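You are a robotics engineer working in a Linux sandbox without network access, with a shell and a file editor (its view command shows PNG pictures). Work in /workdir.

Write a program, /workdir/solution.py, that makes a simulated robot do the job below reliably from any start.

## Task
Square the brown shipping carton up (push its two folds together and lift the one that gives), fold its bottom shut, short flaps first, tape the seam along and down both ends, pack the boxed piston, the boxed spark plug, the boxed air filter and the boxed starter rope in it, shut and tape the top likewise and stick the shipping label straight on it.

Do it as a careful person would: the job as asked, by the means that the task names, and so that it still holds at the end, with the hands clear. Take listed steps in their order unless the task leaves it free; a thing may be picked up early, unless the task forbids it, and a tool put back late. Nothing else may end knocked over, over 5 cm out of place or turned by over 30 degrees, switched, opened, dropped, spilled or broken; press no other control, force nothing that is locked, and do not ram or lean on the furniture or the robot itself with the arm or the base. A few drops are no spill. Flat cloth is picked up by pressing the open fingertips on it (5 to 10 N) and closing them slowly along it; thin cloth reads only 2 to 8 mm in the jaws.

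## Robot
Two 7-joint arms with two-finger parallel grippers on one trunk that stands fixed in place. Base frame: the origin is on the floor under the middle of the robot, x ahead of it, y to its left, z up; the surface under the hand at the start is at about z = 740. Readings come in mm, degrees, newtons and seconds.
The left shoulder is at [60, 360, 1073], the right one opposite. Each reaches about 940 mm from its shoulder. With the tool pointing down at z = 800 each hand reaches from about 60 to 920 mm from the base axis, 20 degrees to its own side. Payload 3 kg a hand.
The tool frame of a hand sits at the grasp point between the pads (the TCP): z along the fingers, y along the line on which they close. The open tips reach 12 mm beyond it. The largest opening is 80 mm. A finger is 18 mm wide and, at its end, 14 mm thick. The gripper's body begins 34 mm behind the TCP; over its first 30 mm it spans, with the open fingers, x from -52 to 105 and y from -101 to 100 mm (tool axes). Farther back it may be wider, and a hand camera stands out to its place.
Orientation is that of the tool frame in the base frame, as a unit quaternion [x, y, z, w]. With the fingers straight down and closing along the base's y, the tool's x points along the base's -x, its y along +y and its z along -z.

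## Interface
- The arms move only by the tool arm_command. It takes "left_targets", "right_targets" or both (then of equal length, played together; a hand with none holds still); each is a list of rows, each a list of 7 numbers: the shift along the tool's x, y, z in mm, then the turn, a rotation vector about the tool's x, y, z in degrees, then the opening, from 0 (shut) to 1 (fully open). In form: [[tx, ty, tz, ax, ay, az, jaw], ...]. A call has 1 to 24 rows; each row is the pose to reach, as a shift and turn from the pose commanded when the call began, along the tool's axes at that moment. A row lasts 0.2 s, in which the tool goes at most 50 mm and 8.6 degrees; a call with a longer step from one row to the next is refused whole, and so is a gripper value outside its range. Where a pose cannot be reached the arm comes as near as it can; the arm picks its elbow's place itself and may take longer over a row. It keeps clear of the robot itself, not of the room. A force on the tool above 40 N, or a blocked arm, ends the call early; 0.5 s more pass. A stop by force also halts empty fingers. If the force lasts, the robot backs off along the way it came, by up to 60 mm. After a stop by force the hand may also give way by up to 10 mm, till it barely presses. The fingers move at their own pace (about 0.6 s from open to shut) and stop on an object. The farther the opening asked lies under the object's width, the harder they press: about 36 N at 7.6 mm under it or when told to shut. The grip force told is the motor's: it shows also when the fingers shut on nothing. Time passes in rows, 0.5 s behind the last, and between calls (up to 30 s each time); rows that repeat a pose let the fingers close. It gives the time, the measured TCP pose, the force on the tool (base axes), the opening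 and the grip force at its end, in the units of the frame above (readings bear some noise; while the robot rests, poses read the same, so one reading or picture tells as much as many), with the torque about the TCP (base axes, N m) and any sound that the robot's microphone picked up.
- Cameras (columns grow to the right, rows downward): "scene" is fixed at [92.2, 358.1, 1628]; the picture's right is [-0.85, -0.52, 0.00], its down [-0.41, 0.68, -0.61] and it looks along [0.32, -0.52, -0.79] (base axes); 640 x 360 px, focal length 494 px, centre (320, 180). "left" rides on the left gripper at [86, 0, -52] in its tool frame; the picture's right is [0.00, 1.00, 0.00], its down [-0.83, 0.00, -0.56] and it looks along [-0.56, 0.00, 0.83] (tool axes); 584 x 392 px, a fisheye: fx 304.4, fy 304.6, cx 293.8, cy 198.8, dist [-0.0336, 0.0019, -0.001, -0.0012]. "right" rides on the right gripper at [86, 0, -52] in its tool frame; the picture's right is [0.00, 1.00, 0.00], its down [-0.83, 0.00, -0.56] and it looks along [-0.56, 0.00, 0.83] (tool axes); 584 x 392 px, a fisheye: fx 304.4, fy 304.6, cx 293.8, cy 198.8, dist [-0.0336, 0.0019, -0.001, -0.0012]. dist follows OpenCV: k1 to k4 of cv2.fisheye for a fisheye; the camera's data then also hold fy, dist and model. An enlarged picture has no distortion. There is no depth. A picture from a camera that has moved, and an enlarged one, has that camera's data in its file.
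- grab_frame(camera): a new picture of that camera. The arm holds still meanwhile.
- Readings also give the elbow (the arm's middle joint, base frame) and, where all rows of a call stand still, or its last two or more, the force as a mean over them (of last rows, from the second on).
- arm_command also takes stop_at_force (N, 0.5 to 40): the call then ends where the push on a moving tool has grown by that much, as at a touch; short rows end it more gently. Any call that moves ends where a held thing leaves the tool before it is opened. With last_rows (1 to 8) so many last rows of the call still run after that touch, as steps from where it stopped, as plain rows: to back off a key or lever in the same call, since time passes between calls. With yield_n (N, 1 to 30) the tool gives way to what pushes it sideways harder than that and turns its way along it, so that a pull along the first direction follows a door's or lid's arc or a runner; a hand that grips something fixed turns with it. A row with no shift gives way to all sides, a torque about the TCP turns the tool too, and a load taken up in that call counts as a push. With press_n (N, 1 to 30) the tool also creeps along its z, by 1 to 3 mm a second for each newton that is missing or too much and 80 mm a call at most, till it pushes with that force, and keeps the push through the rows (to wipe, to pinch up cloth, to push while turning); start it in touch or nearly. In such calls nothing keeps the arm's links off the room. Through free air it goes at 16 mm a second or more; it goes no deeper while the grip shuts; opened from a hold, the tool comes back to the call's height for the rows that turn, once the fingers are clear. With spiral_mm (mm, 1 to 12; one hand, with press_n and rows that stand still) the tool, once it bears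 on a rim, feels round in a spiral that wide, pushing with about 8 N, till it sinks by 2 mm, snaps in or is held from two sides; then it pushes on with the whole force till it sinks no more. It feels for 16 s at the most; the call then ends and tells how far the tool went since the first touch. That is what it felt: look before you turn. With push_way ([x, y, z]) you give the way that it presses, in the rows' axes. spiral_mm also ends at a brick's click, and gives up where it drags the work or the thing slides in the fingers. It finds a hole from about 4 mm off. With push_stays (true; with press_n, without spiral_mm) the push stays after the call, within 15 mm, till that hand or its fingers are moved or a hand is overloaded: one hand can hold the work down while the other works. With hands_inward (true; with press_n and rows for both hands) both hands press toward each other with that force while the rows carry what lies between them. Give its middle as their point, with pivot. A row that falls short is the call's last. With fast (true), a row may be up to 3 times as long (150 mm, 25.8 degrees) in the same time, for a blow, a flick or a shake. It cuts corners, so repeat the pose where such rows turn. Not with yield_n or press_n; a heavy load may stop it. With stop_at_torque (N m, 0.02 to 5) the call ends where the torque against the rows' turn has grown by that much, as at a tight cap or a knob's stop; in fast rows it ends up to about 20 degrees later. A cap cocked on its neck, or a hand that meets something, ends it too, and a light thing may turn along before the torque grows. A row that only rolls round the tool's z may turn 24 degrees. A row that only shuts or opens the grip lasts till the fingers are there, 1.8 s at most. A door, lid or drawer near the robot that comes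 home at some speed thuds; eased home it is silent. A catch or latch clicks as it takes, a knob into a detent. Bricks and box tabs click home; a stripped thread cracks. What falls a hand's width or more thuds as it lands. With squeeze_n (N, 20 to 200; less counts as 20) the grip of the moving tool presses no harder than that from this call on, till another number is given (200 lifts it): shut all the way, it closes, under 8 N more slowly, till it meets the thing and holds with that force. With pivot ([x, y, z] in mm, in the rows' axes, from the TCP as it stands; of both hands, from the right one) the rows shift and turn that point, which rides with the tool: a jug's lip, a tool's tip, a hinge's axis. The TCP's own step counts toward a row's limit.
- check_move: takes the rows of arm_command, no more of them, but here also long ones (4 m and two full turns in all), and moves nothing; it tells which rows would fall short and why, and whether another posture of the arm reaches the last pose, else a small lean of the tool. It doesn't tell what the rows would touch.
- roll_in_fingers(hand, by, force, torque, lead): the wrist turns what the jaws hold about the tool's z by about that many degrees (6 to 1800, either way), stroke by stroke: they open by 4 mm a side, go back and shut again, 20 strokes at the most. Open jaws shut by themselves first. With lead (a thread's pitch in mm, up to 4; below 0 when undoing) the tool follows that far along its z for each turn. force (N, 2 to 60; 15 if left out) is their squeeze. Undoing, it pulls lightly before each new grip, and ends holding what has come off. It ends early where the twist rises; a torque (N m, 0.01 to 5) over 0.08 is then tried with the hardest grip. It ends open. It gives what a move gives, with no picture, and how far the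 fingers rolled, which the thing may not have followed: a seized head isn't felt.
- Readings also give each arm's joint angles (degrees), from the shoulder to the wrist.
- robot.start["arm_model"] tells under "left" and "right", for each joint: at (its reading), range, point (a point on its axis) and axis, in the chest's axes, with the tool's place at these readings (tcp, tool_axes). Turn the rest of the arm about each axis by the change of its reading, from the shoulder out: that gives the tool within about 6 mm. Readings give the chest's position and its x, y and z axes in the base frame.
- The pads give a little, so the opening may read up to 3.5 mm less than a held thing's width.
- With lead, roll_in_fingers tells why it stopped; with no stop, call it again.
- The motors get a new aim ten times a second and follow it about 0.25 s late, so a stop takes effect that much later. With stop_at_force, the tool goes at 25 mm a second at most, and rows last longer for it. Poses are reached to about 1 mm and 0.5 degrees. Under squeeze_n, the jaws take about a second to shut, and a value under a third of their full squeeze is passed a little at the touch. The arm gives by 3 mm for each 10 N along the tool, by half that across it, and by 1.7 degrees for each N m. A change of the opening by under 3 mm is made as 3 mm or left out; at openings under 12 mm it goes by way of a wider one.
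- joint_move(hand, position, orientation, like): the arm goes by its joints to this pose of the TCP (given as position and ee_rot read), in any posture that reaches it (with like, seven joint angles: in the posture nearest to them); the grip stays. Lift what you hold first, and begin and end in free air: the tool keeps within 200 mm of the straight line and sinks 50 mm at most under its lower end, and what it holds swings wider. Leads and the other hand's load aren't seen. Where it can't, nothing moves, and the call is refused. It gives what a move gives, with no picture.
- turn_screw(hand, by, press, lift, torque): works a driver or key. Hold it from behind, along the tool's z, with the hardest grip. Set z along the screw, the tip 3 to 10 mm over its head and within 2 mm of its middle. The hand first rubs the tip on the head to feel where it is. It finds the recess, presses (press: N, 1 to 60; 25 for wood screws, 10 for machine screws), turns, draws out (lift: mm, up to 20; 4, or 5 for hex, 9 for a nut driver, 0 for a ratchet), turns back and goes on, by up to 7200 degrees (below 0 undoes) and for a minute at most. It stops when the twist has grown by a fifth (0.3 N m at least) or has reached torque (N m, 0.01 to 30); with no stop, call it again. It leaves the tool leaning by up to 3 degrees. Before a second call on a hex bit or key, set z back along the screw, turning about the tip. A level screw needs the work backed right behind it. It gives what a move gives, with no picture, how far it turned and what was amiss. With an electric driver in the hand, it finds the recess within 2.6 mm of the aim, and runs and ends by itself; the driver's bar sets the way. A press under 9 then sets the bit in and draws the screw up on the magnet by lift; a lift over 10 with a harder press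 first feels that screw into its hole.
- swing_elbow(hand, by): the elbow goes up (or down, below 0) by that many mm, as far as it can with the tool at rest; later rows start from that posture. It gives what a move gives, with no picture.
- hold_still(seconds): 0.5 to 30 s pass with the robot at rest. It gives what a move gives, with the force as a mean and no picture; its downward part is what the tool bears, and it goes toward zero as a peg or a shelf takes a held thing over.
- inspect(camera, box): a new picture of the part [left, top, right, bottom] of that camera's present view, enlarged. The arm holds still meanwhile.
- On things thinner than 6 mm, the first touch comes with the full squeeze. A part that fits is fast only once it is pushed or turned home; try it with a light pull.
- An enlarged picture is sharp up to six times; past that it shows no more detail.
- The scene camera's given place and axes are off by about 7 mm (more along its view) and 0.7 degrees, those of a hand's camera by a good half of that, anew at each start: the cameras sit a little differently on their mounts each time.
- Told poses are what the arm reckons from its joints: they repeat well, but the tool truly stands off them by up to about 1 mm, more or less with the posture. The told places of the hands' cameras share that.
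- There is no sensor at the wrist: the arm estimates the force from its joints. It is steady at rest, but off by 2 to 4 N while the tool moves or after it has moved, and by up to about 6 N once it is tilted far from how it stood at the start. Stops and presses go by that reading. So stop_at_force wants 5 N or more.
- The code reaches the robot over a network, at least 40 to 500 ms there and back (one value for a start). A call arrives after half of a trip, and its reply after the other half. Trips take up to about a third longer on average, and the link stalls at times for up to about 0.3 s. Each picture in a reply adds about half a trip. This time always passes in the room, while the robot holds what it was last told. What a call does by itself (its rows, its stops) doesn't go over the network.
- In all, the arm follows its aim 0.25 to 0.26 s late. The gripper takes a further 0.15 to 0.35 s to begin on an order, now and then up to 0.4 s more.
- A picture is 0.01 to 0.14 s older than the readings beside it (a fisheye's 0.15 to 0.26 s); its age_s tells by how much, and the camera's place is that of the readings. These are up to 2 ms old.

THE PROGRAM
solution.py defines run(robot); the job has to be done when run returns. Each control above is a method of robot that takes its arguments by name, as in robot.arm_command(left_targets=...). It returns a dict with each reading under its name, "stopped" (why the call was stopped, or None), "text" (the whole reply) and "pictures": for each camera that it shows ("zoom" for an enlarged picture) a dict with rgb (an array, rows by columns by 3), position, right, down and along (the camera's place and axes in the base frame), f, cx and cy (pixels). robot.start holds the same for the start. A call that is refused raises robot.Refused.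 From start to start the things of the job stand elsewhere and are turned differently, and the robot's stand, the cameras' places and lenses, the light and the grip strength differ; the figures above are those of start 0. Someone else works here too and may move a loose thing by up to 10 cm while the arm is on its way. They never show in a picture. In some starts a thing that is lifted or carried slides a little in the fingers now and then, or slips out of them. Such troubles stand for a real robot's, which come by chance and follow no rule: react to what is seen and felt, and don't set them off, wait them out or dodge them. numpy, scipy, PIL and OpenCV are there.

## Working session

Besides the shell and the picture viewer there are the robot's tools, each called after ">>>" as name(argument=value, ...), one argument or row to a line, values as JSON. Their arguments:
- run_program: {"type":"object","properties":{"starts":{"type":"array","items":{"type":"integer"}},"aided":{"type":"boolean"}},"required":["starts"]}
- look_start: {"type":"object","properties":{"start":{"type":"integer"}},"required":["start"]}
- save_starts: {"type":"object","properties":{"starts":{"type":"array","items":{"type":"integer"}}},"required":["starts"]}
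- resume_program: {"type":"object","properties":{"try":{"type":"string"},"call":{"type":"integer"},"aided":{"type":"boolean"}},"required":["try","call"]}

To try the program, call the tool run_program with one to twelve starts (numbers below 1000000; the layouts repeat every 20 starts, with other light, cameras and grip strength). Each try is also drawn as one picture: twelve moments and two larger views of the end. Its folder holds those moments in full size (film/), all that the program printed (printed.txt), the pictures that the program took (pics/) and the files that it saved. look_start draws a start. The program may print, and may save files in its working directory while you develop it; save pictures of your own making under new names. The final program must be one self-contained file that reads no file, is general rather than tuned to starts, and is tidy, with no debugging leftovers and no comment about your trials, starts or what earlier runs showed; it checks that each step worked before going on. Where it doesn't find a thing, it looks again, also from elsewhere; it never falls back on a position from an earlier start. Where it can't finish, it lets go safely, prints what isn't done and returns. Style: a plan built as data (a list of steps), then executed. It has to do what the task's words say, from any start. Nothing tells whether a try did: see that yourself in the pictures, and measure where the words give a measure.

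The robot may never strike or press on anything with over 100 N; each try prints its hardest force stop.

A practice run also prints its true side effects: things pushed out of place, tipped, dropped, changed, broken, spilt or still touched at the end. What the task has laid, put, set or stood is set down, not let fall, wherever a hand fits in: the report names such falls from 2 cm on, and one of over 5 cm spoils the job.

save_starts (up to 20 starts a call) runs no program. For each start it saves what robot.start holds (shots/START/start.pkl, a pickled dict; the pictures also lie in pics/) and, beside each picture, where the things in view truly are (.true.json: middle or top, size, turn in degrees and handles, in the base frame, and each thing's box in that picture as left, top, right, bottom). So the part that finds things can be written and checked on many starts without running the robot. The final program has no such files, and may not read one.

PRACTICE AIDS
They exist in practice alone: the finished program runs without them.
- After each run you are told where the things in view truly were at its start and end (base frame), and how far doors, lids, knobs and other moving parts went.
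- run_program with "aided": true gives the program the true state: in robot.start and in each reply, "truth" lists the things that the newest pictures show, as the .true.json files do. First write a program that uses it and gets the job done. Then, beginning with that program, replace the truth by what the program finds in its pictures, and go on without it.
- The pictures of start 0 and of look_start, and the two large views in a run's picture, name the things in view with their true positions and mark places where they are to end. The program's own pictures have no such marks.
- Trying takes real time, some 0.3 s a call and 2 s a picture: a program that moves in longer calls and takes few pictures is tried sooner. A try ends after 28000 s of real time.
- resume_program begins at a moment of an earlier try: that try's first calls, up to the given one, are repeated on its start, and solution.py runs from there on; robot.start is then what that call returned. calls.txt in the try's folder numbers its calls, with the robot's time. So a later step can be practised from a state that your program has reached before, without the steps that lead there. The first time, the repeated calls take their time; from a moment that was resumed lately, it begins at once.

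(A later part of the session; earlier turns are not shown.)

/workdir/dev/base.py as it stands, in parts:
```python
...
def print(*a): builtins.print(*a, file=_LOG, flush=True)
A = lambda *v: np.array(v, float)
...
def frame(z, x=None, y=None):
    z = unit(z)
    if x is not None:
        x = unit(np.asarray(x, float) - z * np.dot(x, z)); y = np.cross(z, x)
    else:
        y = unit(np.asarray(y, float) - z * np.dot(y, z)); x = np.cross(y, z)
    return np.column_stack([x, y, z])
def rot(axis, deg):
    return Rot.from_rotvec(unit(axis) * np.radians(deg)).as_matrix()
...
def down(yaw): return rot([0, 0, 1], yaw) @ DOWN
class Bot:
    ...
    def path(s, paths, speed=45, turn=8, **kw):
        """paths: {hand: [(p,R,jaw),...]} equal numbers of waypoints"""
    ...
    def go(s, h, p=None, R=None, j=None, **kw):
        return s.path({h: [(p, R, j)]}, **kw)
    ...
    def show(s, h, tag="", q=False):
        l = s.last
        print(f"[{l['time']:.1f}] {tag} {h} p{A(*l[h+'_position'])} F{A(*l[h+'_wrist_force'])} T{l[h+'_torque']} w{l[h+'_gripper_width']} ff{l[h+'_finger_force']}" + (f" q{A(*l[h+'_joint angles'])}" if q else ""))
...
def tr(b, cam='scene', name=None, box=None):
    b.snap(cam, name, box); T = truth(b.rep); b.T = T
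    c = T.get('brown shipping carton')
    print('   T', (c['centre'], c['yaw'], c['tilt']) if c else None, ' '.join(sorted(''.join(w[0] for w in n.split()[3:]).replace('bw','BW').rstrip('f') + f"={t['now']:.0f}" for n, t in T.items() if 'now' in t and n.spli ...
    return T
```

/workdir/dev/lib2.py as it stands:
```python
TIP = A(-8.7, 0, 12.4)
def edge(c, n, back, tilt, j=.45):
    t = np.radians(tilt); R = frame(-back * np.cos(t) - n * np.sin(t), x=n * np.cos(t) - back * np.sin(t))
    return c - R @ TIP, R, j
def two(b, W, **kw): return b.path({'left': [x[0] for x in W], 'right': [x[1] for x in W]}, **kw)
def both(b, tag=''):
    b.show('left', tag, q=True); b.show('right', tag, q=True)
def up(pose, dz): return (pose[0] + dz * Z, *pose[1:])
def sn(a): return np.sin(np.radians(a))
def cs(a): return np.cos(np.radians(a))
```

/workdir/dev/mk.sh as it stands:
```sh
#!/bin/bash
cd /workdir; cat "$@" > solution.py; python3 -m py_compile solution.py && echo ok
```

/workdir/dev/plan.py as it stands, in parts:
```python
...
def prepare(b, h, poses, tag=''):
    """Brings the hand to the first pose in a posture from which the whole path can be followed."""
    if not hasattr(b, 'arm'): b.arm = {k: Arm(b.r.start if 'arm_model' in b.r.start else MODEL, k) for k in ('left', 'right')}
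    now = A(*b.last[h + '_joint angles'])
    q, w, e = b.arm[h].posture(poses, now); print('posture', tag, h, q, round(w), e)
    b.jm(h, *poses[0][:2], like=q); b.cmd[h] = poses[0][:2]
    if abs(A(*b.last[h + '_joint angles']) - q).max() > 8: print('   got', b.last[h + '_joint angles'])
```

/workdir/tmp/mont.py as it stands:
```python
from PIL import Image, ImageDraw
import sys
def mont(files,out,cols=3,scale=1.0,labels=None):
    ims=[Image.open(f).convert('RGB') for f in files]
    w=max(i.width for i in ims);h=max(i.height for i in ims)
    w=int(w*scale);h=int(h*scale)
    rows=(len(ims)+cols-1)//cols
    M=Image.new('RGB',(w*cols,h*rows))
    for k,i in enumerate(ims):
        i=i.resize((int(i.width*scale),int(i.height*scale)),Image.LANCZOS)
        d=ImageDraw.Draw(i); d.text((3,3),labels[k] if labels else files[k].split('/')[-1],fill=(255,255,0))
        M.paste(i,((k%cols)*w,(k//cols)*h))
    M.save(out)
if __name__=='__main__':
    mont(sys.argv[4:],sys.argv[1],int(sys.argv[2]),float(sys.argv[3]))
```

```bash
cd /workdir; dev/lg 90 170 | grep -v "^  off\|^STOP stopped in row .* as much"
```

```text
runs/020_start33
posture  left [  27.3   15.2   -1.1  117.    87.2   54.7 -125.4] 38 [ 18.3  44.8   4.8 102.9  98.2  80.9 -58.6]
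posture  right [ -18.6   11.3    0.9  121.    59.9   85.3 -134.9] 39 [-18.3  43.3  -0.6 105.1  65.1 105.  -61.8]
[79.5] squeeze left p[583.6 -49.2 875.4] F[ 3.2 13.2  1.1] T[-0.15, -0.16, -0.69] w36.4 ff0.3 q[  25.    33.3    3.6  111.6   96.6   52.1 -141.4]
[79.5] squeeze right p[ 582.8 -325.6  875.6] F[-0.2 -9.3 -0.4] T[0.07, 0.3, -0.56] w36.0 ff0.1 q[ -16.4   27.6    2.2  120.9   64.2   74.9 -148.1]
   T ([583.0, -187.0, 742.0], -90.0, 0) bb=0 bt=0 lb=0 lt=0 lw=90 rb=-0 rt=-0
[90.2] turned left p[585.8 -57.9 883.4] F[ 7.7 11.5  0.1] T[0.16, -0.6, -0.73] w36.3 ff0.1 q[ 16.9  44.9   5.7 103.1  97.6  80.7 -58.8]
[90.2] turned right p[ 583.6 -331.9  884.8] F[  0.  -10.2   1.3] T[-0.09, 0.45, -0.55] w36.0 ff0.1 q[-19.3  43.3  -0.1 104.9  64.4 104.7 -61.6]
   T ([455.0, -191.0, 882.0], -90.0, 89) bb=0 bt=0 lb=0 lt=0 lw=89 rb=-0 rt=-0 rw=89
[92.4] down left p[585.7 -57.5 880.8] F[6.6 2.3 0.7] T[0.31, -0.57, -1.01] w36.3 ff0.1 q[ 16.8  45.1   5.8 103.   97.5  80.6 -59. ]
[92.4] down right p[ 584.6 -331.8  882.5] F[-1.7 -0.6  3. ] T[-0.27, 0.5, -0.7] w36.1 ff0.0 q[-19.3  43.7   0.  104.6  64.4 104.5 -61.7]
   T ([457.0, -191.0, 876.0], -90.0, 90) bb=0 bt=0 lb=0 lt=0 lw=88 rb=-0 rt=-0 rw=88
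   T ([457.0, -191.0, 876.0], -90.0, 90) bb=0 fb=0 lb=0 lt=0 lw=88 rb=-0 rt=-0 rw=88
 [457.0, -191.0, 876.0] None
inside None None
left bottom flap [543.0, -72.0, 966.0] [543.0, -72.0, 923.0]
right bottom flap [544.0, -315.0, 966.0] [544.0, -315.0, 923.0]
left wall [543.0, -72.0, 876.0] [628.0, -76.0, 876.0]
right wall [544.0, -315.0, 876.0] [459.0, -311.0, 876.0]
back bottom flap [631.0, -196.0, 970.0] [631.0, -196.0, 927.0]
front bottom flap [457.0, -191.0, 970.0] [457.0, -191.0, 927.0]
back wall [631.0, -196.0, 876.0] [629.0, -316.0, 876.0]
left top flap [543.0, -72.0, 787.0] [543.0, -72.0, 830.0]
right top flap [544.0, -315.0, 787.0] [544.0, -315.0, 830.0]
posture  left [39.1 22.3 -2.9 82.6 11.6 89.9 34.7] 38 [43.1 39.7 -0.6 78.  12.8 76.1 37.9]
[109.3] 90 left p[ 536.8 -130.5  946.1] F[0.7 3.2 9.9] T[0.06, -0.03, 0.09] w0.0 ff31.4
   T ([458.0, -237.0, 876.0], -90.0, 90) bb=0 fb=-2 ft=-1 lb=69 lt=0 lw=87 rb=-0 rw=87
   T ([457.0, -245.0, 876.0], -89.0, 90) bb=0 fb=-2 ft=-0 lb=35 lt=0 lw=87 rb=-0 rw=87
[117.0] 140 left p[ 537.  -138.3  942.7] F[-0.7  2.7  5.7] T[-0.12, -0.15, -0.15] w0.0 ff30.8
   T ([456.0, -247.0, 876.0], -90.0, 90) bb=0 fb=-2 ft=-0 lb=77 lt=0 lw=88 rb=-0 rw=88
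   T ([455.0, -255.0, 876.0], -90.0, 90) bb=0 bt=1 fb=-2 lb=41 lw=88 rb=-0 rt=-0 rw=88
posture  right [  2.6  -2.3  -1.2 114.9   0.4  85.4   1.3] 39 [  7.5   9.2   3.3 124.9   3.1  63.6   9. ]
[132.8] 90 right p[ 536.4 -258.5  942.4] F[1.1 4.7 9.8] T[-0.75, 0.06, 0.06] w0.0 ff32.7
   T ([454.0, -276.0, 877.0], -91.0, 90) bb=-0 bt=1 fb=-1 ft=-0 lb=58 lt=0 lw=87 rb=56
   T ([454.0, -275.0, 876.0], -91.0, 90) bb=-0 bt=1 fb=-1 ft=0 lb=41 lt=0 lw=87 rb=27
[141.9] 140 right p[ 535.5 -266.7  900.6] F[-0.1  2.1  1.1] T[0.0, 0.12, 0.01] w0.0 ff33.0
   T ([453.0, -264.0, 876.0], -91.0, 90) bb=-0 bt=1 fb=-2 ft=1 lb=87 lt=0 lw=88 rb=20
   T ([453.0, -270.0, 876.0], -91.0, 90) bb=-0 bt=1 fb=-1 lb=47 lw=87 rb=20 rt=-0 rw=87
```

```bash
cd /workdir; sed -n '10,18p' runs/020_start33/calls.txt; grep -n "" runs/020_start33/calls.txt | sed -n '40,48p'; cat >> dev/lib2.py <<'E'
def box(b, cam='scene', name=None):
    """true centre of the standing tube and direction of its long axis"""
    T = tr(b, cam, name); f = T.get('brown shipping carton'); i = T.get('brown shipping carton inside')
    g = lambda n: A(*T['brown shipping carton ' + n]['centre']) if 'brown shipping carton ' + n in T else None
    if g('left wall') is not None and g('right wall') is not None: c = (g('left wall') + g('right wall')) / 2
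    elif f and g('back wall') is not None: c = (A(*f['centre']) + g('back wall')) / 2
    else: c = A(*i['top'][:2], 876)
    yaw = (f or i)['yaw']; print('   box', c, yaw)
    return c, rot(Z, yaw) @ X
def tipat(P, R, j, corner):
    return P - R @ A(*corner), R, j
E
cat > dev/e12.py <<'E'
def run(robot):
    b = Bot(robot); c, u = box(b); goal = A(520, -195, 876)
    def grip(c, yaw, j, dz=0):
        Q = rot(Z, yaw); return c + Q @ A(87, 0, 51 + 85 - 18 + dz), Q @ down(90), j
    prepare(b, 'right', [grip(c, 0, .8, 90), grip(c, 0, .8), grip(goal, -45, 0), grip(goal, -90, 0)])
    b.path({'right': [grip(c, 0, .8)]}, speed=15); b.path({'right': [grip(c, 0, 0)] * 4})
    b.path({'right': [grip(c + (goal - c) * t, -90 * t, 0) for t in np.linspace(0, 1, 10)]}, speed=15, turn=5); b.show('right'); box(b)
    b.path({'right': [grip(goal, -90, .8)] * 3 + [grip(goal, -90, .8, 90)]}, speed=15); c, u = box(b)
    c = A(c[0], c[1], 876); HL = c + 51 * Z; HS = c + 47 * Z
    def out(n, a, r=68, off=0):
        R = frame(-Z, x=n); P = HL + 85 * n + r * (Z * cs(a) + n * sn(a)) + off * (-n * cs(a) + Z * sn(a))
        return tipat(P, R, 0, (8.7 * np.clip((90 - a) / 10, -1, 1), 0, 12.4))
    S = [[out(n, 0, 68, 12) for n in (Y, -Y)]] + [[out(n, a) for n in (Y, -Y)] for a in range(10, 101, 10)]
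    for i, h in enumerate(('left', 'right')): prepare(b, h, [up(S[0][i], 80)] + [s[i] for s in S])
    two(b, S[:1], speed=15); two(b, S[1:], speed=10); both(b); tr(b)
    two(b, [[up(s, 180) for s in S[-1]]], speed=20); c, u = box(b, 'scene', 'out'); HL = A(c[0], c[1], 927); HS = HL - 4 * Z
    b.go('left', b.cmd['left'][0] + 120 * Y)
    R = frame(-Z, x=-Y)
    def roof(n, a, press=0): return tipat(HS + 120 * n + 86 * (Z * cs(a) - n * sn(a)) + (1.75 * n * cs(a) + Z * (3.5 * sn(a) - press)) + n * 12 * sn(a) ** 4 - 20 * Y, R, 0, (0, 0, 12.4))
    def flat(n, a, r): return tipat(HS + (120 - r) * n + Z * (3.5 + r / np.tan(np.radians(a))) - 13.5 * n - 20 * Y, R, 0, (0, 0, 12.4))
    for n, wait in ((X, 0), (-X, 15)):
        b.path({'right': [up(roof(n, 0), 50)]}); b.path({'right': [up(roof(n, 0), 6)]}, speed=10)
        b.path({'right': [roof(n, a, max(0, 2.5 - a / 10)) for a in range(0, 91, 10)]}, speed=6); b.show('right', 90); tr(b)
        if wait: robot.hold_still(seconds=wait)
        b.go('right', b.cmd['right'][0] + 80 * Z, speed=15); tr(b)
        b.path({'right': [up(flat(n, 90, 45), 80), flat(n, 90, 45)]}, speed=10)
        b.path({'right': [flat(n, 130, 45)]}, speed=5, stop_at_force=8); b.show('right', 130); tr(b)
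        b.go('right', b.cmd['right'][0] + 140 * Z, speed=15); box(b, 'scene', 'short')
E
dev/mk.sh dev/base.py dev/model.py dev/plan.py dev/lib2.py dev/e12.py
```

```text
10 29.1 s arm_command
11 29.6 s grab_frame
12 33.0 s arm_command
13 33.5 s grab_frame
14 37.1 s arm_command
15 39.3 s arm_command
16 39.9 s grab_frame
17 42.3 s arm_command
18 42.8 s grab_frame
40:40 92.4 s arm_command
41:41 92.9 s grab_frame
42:42 96.2 s arm_command
43:43 99.1 s arm_command
44:44 99.7 s grab_frame
45:45 103.2 s joint_move
46:46 105.3 s arm_command
47:47 109.3 s arm_command
48:48 109.8 s grab_frame
ok
```

>>> resume_program(
  try="020_start33",
  call=44,
  aided=true,
)

```text
start 33: the program crashed; ended at 120 s after 9 calls; force stops 0; side effects: none; picture: runs/021_start33/film.png
truly, at the start (base frame, mm): brown shipping carton middle [580.0, -95.0, 742.0], turned -90.0 degrees; boxed piston middle [519.0, 248.0, 768.0], turned -150.0 degrees; brown shipping carton inside top [535.0, -95.0, 828.0], turned -90.0 degrees; boxed spark plug middle [625.0, 142.0, 753.0], turned -115.0 degrees; boxed air filter middle [640.0, 289.0, 757.0], turned -136.0 degrees; boxed starter rope middle [502.0, 122.0, 755.0], turned 109.0 degrees; shipping label middle [720.0, 150.0, 815.0], turned -90.0 degrees; brown shipping carton back top flap middle [674.0, -265.0, 752.0], turned to 0.0 degrees (shut 90.0, open 0.0); brown shipping carton back wall middle [580.0, -265.0, 752.0], turned to 178.0 degrees (shut 90.0, open 0.0); brown shipping carton front top flap middle [674.0, -95.0, 742.0], turned to 0.0 degrees (shut 90.0, open 0.0); brown shipping carton left top flap middle [670.0, -60.0, 749.0], turned to 0.0 degrees (shut 90.0, open 0.0); brown shipping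 carton left wall middle [580.0, -60.0, 749.0], turned to 2.0 degrees (shut 90.0, open 0.0); brown shipping carton back bottom flap middle [486.0, -265.0, 752.0], turned to 0.0 degrees (shut 90.0, open 0.0); carton leaflet middle [959.0, -230.0, 873.0], turned -90.0 degrees; label feeder middle [746.0, 150.0, 777.0], turned -90.0 degrees; brown shipping carton front bottom flap middle [486.0, -95.0, 742.0], turned to 0.0 degrees (shut 90.0, open 0.0)
truly, at the end (base frame, mm): brown shipping carton middle [550.0, -109.0, 876.0], turned 180.0 degrees; boxed piston middle [519.0, 248.0, 768.0], turned -150.0 degrees; brown shipping carton inside top [550.0, -196.0, 921.0], turned 180.0 degrees; boxed spark plug middle [625.0, 142.0, 753.0], turned -115.0 degrees; boxed air filter middle [640.0, 289.0, 757.0], turned -136.0 degrees; boxed starter rope middle [502.0, 122.0, 755.0], turned 109.0 degrees; shipping label middle [720.0, 150.0, 815.0], turned -90.0 degrees; brown shipping carton back bottom flap middle [542.0, -282.0, 970.0], turned to 0.0 degrees (shut 90.0, open 0.0); brown shipping carton front bottom flap middle [550.0, -109.0, 970.0], turned to 0.1 degrees (shut 90.0, open 0.0); brown shipping carton right bottom flap middle [427.0, -195.0, 966.0], turned to 4.0 degrees (shut 90.0, open 0.0); brown shipping carton left bottom flap middle [668.0, -196.0, 966.0], turned to 0.0 degrees (shut 90.0, open 0.0); brown shipping carton back wall middle [542.0, -282.0, 876.0], turned to 92.8 degrees (shut 90.0, open 0.0); brown shipping carton right wall middle [424.0, -195.0, 876.0], turned to 87.2 degrees (shut 90.0, open 0.0); brown shipping carton left wall middle [668.0, -196.0, 876.0], turned to 87.2 degrees (shut 90.0, open 0.0); brown shipping carton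 back top flap middle [542.0, -282.0, 783.0], turned to 0.5 degrees (shut 90.0, open 0.0); brown shipping carton front top flap middle [550.0, -109.0, 783.0], turned to 0.5 degrees (shut 90.0, open 0.0)
truly, parts that move: brown shipping carton back top flap turns from 90 (shut) to 0 (open) degrees: 0 at the start, 0 to 1.7 on the way, 0.5 at the end; brown shipping carton back wall turns from 90 (shut) to 0 (open) degrees: 178 at the start, 90.2 to 178 on the way, 92.8 at the end; brown shipping carton front top flap turns from 90 (shut) to 0 (open) degrees: 0 at the start, 0 to 0.5 on the way, 0.5 at the end; brown shipping carton left top flap turns from 90 (shut) to 0 (open) degrees: 0 at the start, 0 to 0 on the way, -0 at the end; brown shipping carton left wall turns from 90 (shut) to 0 (open) degrees: 2 at the start, 2 to 89.9 on the way, 87.2 at the end; brown shipping carton back bottom flap turns from 90 (shut) to 0 (open) degrees: 0 at the start, -1.2 to 0 on the way, 0 at the end; brown shipping carton front bottom flap turns from 90 (shut) to 0 (open) degrees: 0 at the start, 0 to 0.1 on the way, 0.1 at the end; brown shipping carton right wall turns from 90 (shut) to 0 (open) degrees: 89.6 at the start, 83.9 to 89.8 on the way, 87.2 at the end
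Traceback (most recent call last):
  File "solution.py", line 198, in run
    for i, h in enumerate(('left', 'right')): prepare(b, h, [up(S[0][i], 80)] + [s[i] for s in S])
                                              ~~~~~~~^^^^^^^^^^^^^^^^^^^^^^^^^^^^^^^^^^^^^^^^^^^^^
  File "solution.py", line 162, in prepare
    b.jm(h, *poses[0][:2], like=q); b.cmd[h] = poses[0][:2]
    ~~~~^^^^^^^^^^^^^^^^^^^^^^^^^^
  File "solution.py", line 79, in jm
    s.last = s.r.joint_move(hand=h, position=[float(v) for v in p], orientation=[float(v) for v in Rot.from_matrix(R).as_quat()], **kw)
             ~~~~~~~~~~~~~~^^^^^^^^^^^^^^^^^^^^^^^^^^^^^^^^^^^^^^^^^^^^^^^^^^^^^^^^^^^^^^^^^^^^^^^^^^^^^^^^^^^^^^^^^^^^^^^^^^^^^^^^^^^^
Refused: it found no way there; nothing moved
```

```bash
cd /workdir; dev/lg 90 170 | grep -v "^  off\|^STOP stopped in row .* as much"
```

```text
runs/021_start33
   T ([457.0, -191.0, 876.0], -90.0, 90) bb=0 fb=0 lb=0 lt=0 lw=88 rb=-0 rt=-0 rw=88
   box [ 543.5 -193.5  876. ] -90.0
posture  right [ 16.4   7.4  -0.1 107.1   0.   65.4 -73.7] 34 [ 14.7  -7.9  -5.1 140.   -0.9  47.9  10.3]
[113.8]  right p[ 519.8 -281.9  994.1] F[ 0.2 -0.9 -0.7] T[0.09, 0.03, -0.13] w3.2 ff43.0
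   T ([550.0, -109.0, 876.0], 180.0, 90) bb=0 bt=0 fb=0 lb=0 lw=87 rb=4 rt=-0 rw=87
   box [ 546.  -195.5  876. ] 180.0
   T ([550.0, -109.0, 876.0], 180.0, 90) bb=0 bt=0 fb=0 ft=0 lb=0 lw=87 rb=4 rw=87
   box [ 546.  -195.5  876. ] 180.0
posture  left [ 45.2  25.7   0.2  80.5  -0.1  73.8 -44.7] 38 [ 40.5  22.9  -1.5 109.5   0.8  47.7 -51.4]
```

```bash
cd /workdir; ls runs/021_start33/film; python3 tmp/mont.py tmp/a.png 3 0.8 runs/021_start33/film/0[2-7]_*.png
```

```text
00_65s.png
01_74s.png
02_80s.png
03_86s.png
04_92s.png
05_99s.png
06_100s.png
07_100s.png
08_108s.png
09_114s.png
10_118s.png
11_120s.png
```

View /workdir/tmp/a.png

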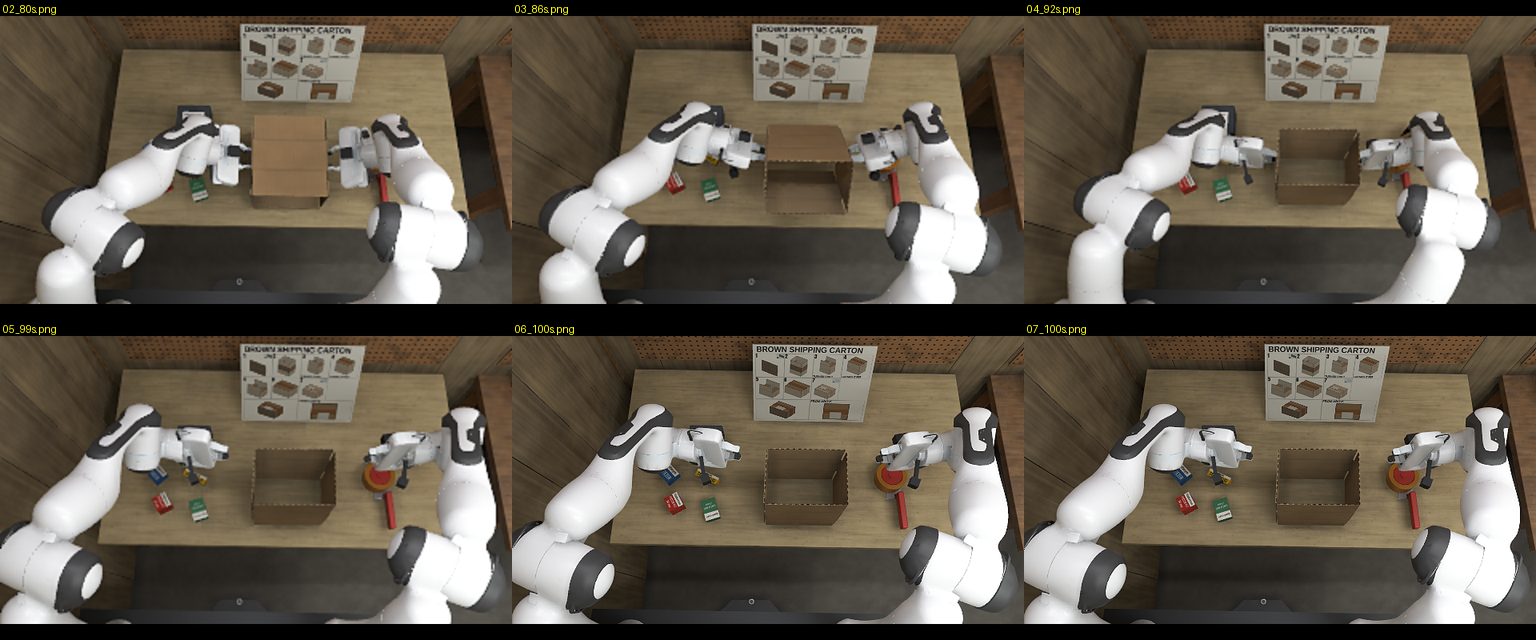

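```bash
cd /workdir; ls; ls dev runs; cat dev/base.py
```

```text
__pycache__
dev
pics
runs
shots
solution.py
start0
tmp
dev:
base.py
e1.py
e10.py
e11.py
e12.py
e2.py
e3.py
e4.py
e5.py
e6.py
e7.py
e8.py
e9.py
geo.py
kin.py
lg
lib2.py
mk.sh
model.py
mv
pik.py
plan.py
sq.py
t1.py
t2.py
t3.py

runs:
002_start1
003_start1
004_start1
005_start13
006_start13
007_start13
008_start13
009_start13
010_start13
011_start13
012_start13
013_start13
014_start33
014_start53
015_start33
016_start33
017_start33
018_start33
019_start33
020_start33
021_start33
import numpy as np, cv2, json, pickle
from scipy.spatial.transform import Rotation as Rot, Slerp
from PIL import Image
np.set_printoptions(precision=1, suppress=True, linewidth=200)
_LOG = open('log.txt', 'w')
import builtins
def print(*a): builtins.print(*a, file=_LOG, flush=True)
A = lambda *v: np.array(v, float)
def unit(v):
    v = np.asarray(v, float); return v / np.linalg.norm(v)
def frame(z, x=None, y=None):
    z = unit(z)
    if x is not None:
        x = unit(np.asarray(x, float) - z * np.dot(x, z)); y = np.cross(z, x)
    else:
        y = unit(np.asarray(y, float) - z * np.dot(y, z)); x = np.cross(y, z)
    return np.column_stack([x, y, z])
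def rot(axis, deg):
    return Rot.from_rotvec(unit(axis) * np.radians(deg)).as_matrix()
DOWN = frame([0, 0, -1], x=[-1, 0, 0])
def down(yaw): return rot([0, 0, 1], yaw) @ DOWN
class Bot:
    def __init__(s, robot):
        s.r = robot; s.last = robot.start; s.n = 0
        s.cmd = {h: s.pose(h) for h in ('left', 'right')}
        s.jaw = {h: min(1, s.last[h + '_gripper_width'] / 80) for h in ('left', 'right')}
    def pose(s, h):
        return np.array(s.last[h + '_position'], float), Rot.from_quat(s.last[h + '_ee_rot']).as_matrix()
    def sync(s, h=None):
        for k in ([h] if h else ('left', 'right')): s.cmd[k] = s.pose(k)
    def path(s, paths, speed=45, turn=8, **kw):
        """paths: {hand: [(p,R,jaw),...]} equal numbers of waypoints"""
        hands = list(paths); n = len(paths[hands[0]])
        rows = {h: [] for h in hands}
        prev = {h: (*s.cmd[h], s.jaw[h]) for h in hands}
        for i in range(n):
            k = 1; tg = {}
            for h in hands:
                p, R, j = paths[h][i]
                p = prev[h][0] if p is None else np.asarray(p, float); R = prev[h][1] if R is None else R; j = prev[h][2] if j is None else j
                tg[h] = (p, R, j)
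                k = max(k, int(np.ceil(np.linalg.norm(p - prev[h][0]) / speed)), int(np.ceil(np.degrees(Rot.from_matrix(prev[h][1].T @ R).magnitude()) / turn)))
            for h in hands:
                p0, R0, j0 = prev[h]; p, R, j = tg[h]
                rv = Rot.from_matrix(R0.T @ R).as_rotvec()
                for t in np.arange(1, k + 1) / k:
                    rows[h].append((p0 + t * (p - p0), R0 @ Rot.from_rotvec(rv * t).as_matrix(), j))
                prev[h] = tg[h]
        N = len(rows[hands[0]]); i = 0
        while i < N:
            m = 24
            for h in hands:
                for q, (p, R, j) in enumerate(rows[h][i:i + 24]):
                    if np.degrees(Rot.from_matrix(s.cmd[h][1].T @ R).magnitude()) > 150: m = min(m, q); break
            args = {}
            for h in hands:
                p0, R0 = s.cmd[h]
                args[h + '_targets'] = [[*map(float, R0.T @ (p - p0)), *map(float, Rot.from_matrix(R0.T @ R).as_rotvec(degrees=True)), float(j)] for p, R, j in rows[h][i:i + m]]
            s.last = s.r.arm_command(**args, **kw)
            for h in hands:
                p, R, j = rows[h][i:i + m][-1]; s.cmd[h] = (p, R); s.jaw[h] = j
            if 'out of reach' in s.last['text'] and not s.last['stopped']:
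                s.last['stopped'] = [l for l in s.last['text'].split('\n') if 'out of reach' in l][0]
            for l in s.last['text'].split('\n'):
                if ('sound' in l or 'heard' in l or ':' not in l) and l: print('   >', l)
            if s.last['stopped']:
                print('STOP', s.last['stopped'][:130])
                for h in hands: s.sync(h)
                return s.last['stopped']
            i += m
        for h in hands:
            p, R = s.pose(h)
            e = np.linalg.norm(p - s.cmd[h][0]); a = np.degrees(Rot.from_matrix(R.T @ s.cmd[h][1]).magnitude())
            if e > 4 or a > 3: print('  off', h, p - s.cmd[h][0], round(a, 1))
    def go(s, h, p=None, R=None, j=None, **kw):
        return s.path({h: [(p, R, j)]}, **kw)
    def jm(s, h, p, R, like=None):
        kw = {'like': [float(v) for v in like]} if like is not None else {}
        s.last = s.r.joint_move(hand=h, position=[float(v) for v in p], orientation=[float(v) for v in Rot.from_matrix(R).as_quat()], **kw)
        s.sync(h)
    def show(s, h, tag="", q=False):
        l = s.last
        print(f"[{l['time']:.1f}] {tag} {h} p{A(*l[h+'_position'])} F{A(*l[h+'_wrist_force'])} T{l[h+'_torque']} w{l[h+'_gripper_width']} ff{l[h+'_finger_force']}" + (f" q{A(*l[h+'_joint angles'])}" if q else ""))
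    def snap(s, cam, name=None, box=None):
        r = s.r.grab_frame(camera=cam) if box is None else s.r.inspect(camera=cam, box=[int(b) for b in box])
        pic = r['pictures'][cam if box is None else 'zoom']
        s.rep = r
        if name:
            Image.fromarray(pic['rgb']).save(name + '.png'); pickle.dump(pic, open(name + '.pkl', 'wb'))
        return pic
CAM_P = A(86, 0, -52); CAM_ALONG = A(-0.562, 0, 0.827); CAM_DOWN = A(-0.827, 0, -0.562)
CAM_R = np.column_stack([A(0, 1, 0), CAM_DOWN, CAM_ALONG])
def look_pose(eye, target, down_hint):
    z = unit(A(*target) - A(*eye)); C = frame(z, y=down_hint)
    R = C @ CAM_R.T
    return A(*eye) - R @ CAM_P, R
def truth(rep):
    t = rep.get('truth')
    if isinstance(t, dict): t = t['things']
    return {x['name']: x for x in t or []}

X, Y, Z = np.eye(3)
def tr(b, cam='scene', name=None, box=None):
    b.snap(cam, name, box); T = truth(b.rep); b.T = T
    c = T.get('brown shipping carton')
    print('   T', (c['centre'], c['yaw'], c['tilt']) if c else None, ' '.join(sorted(''.join(w[0] for w in n.split()[3:]).replace('bw','BW').rstrip('f') + f"={t['now']:.0f}" for n, t in T.items() if 'now' in t and n.split()[3:] != ['back', 'wall'])))
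    return T
```

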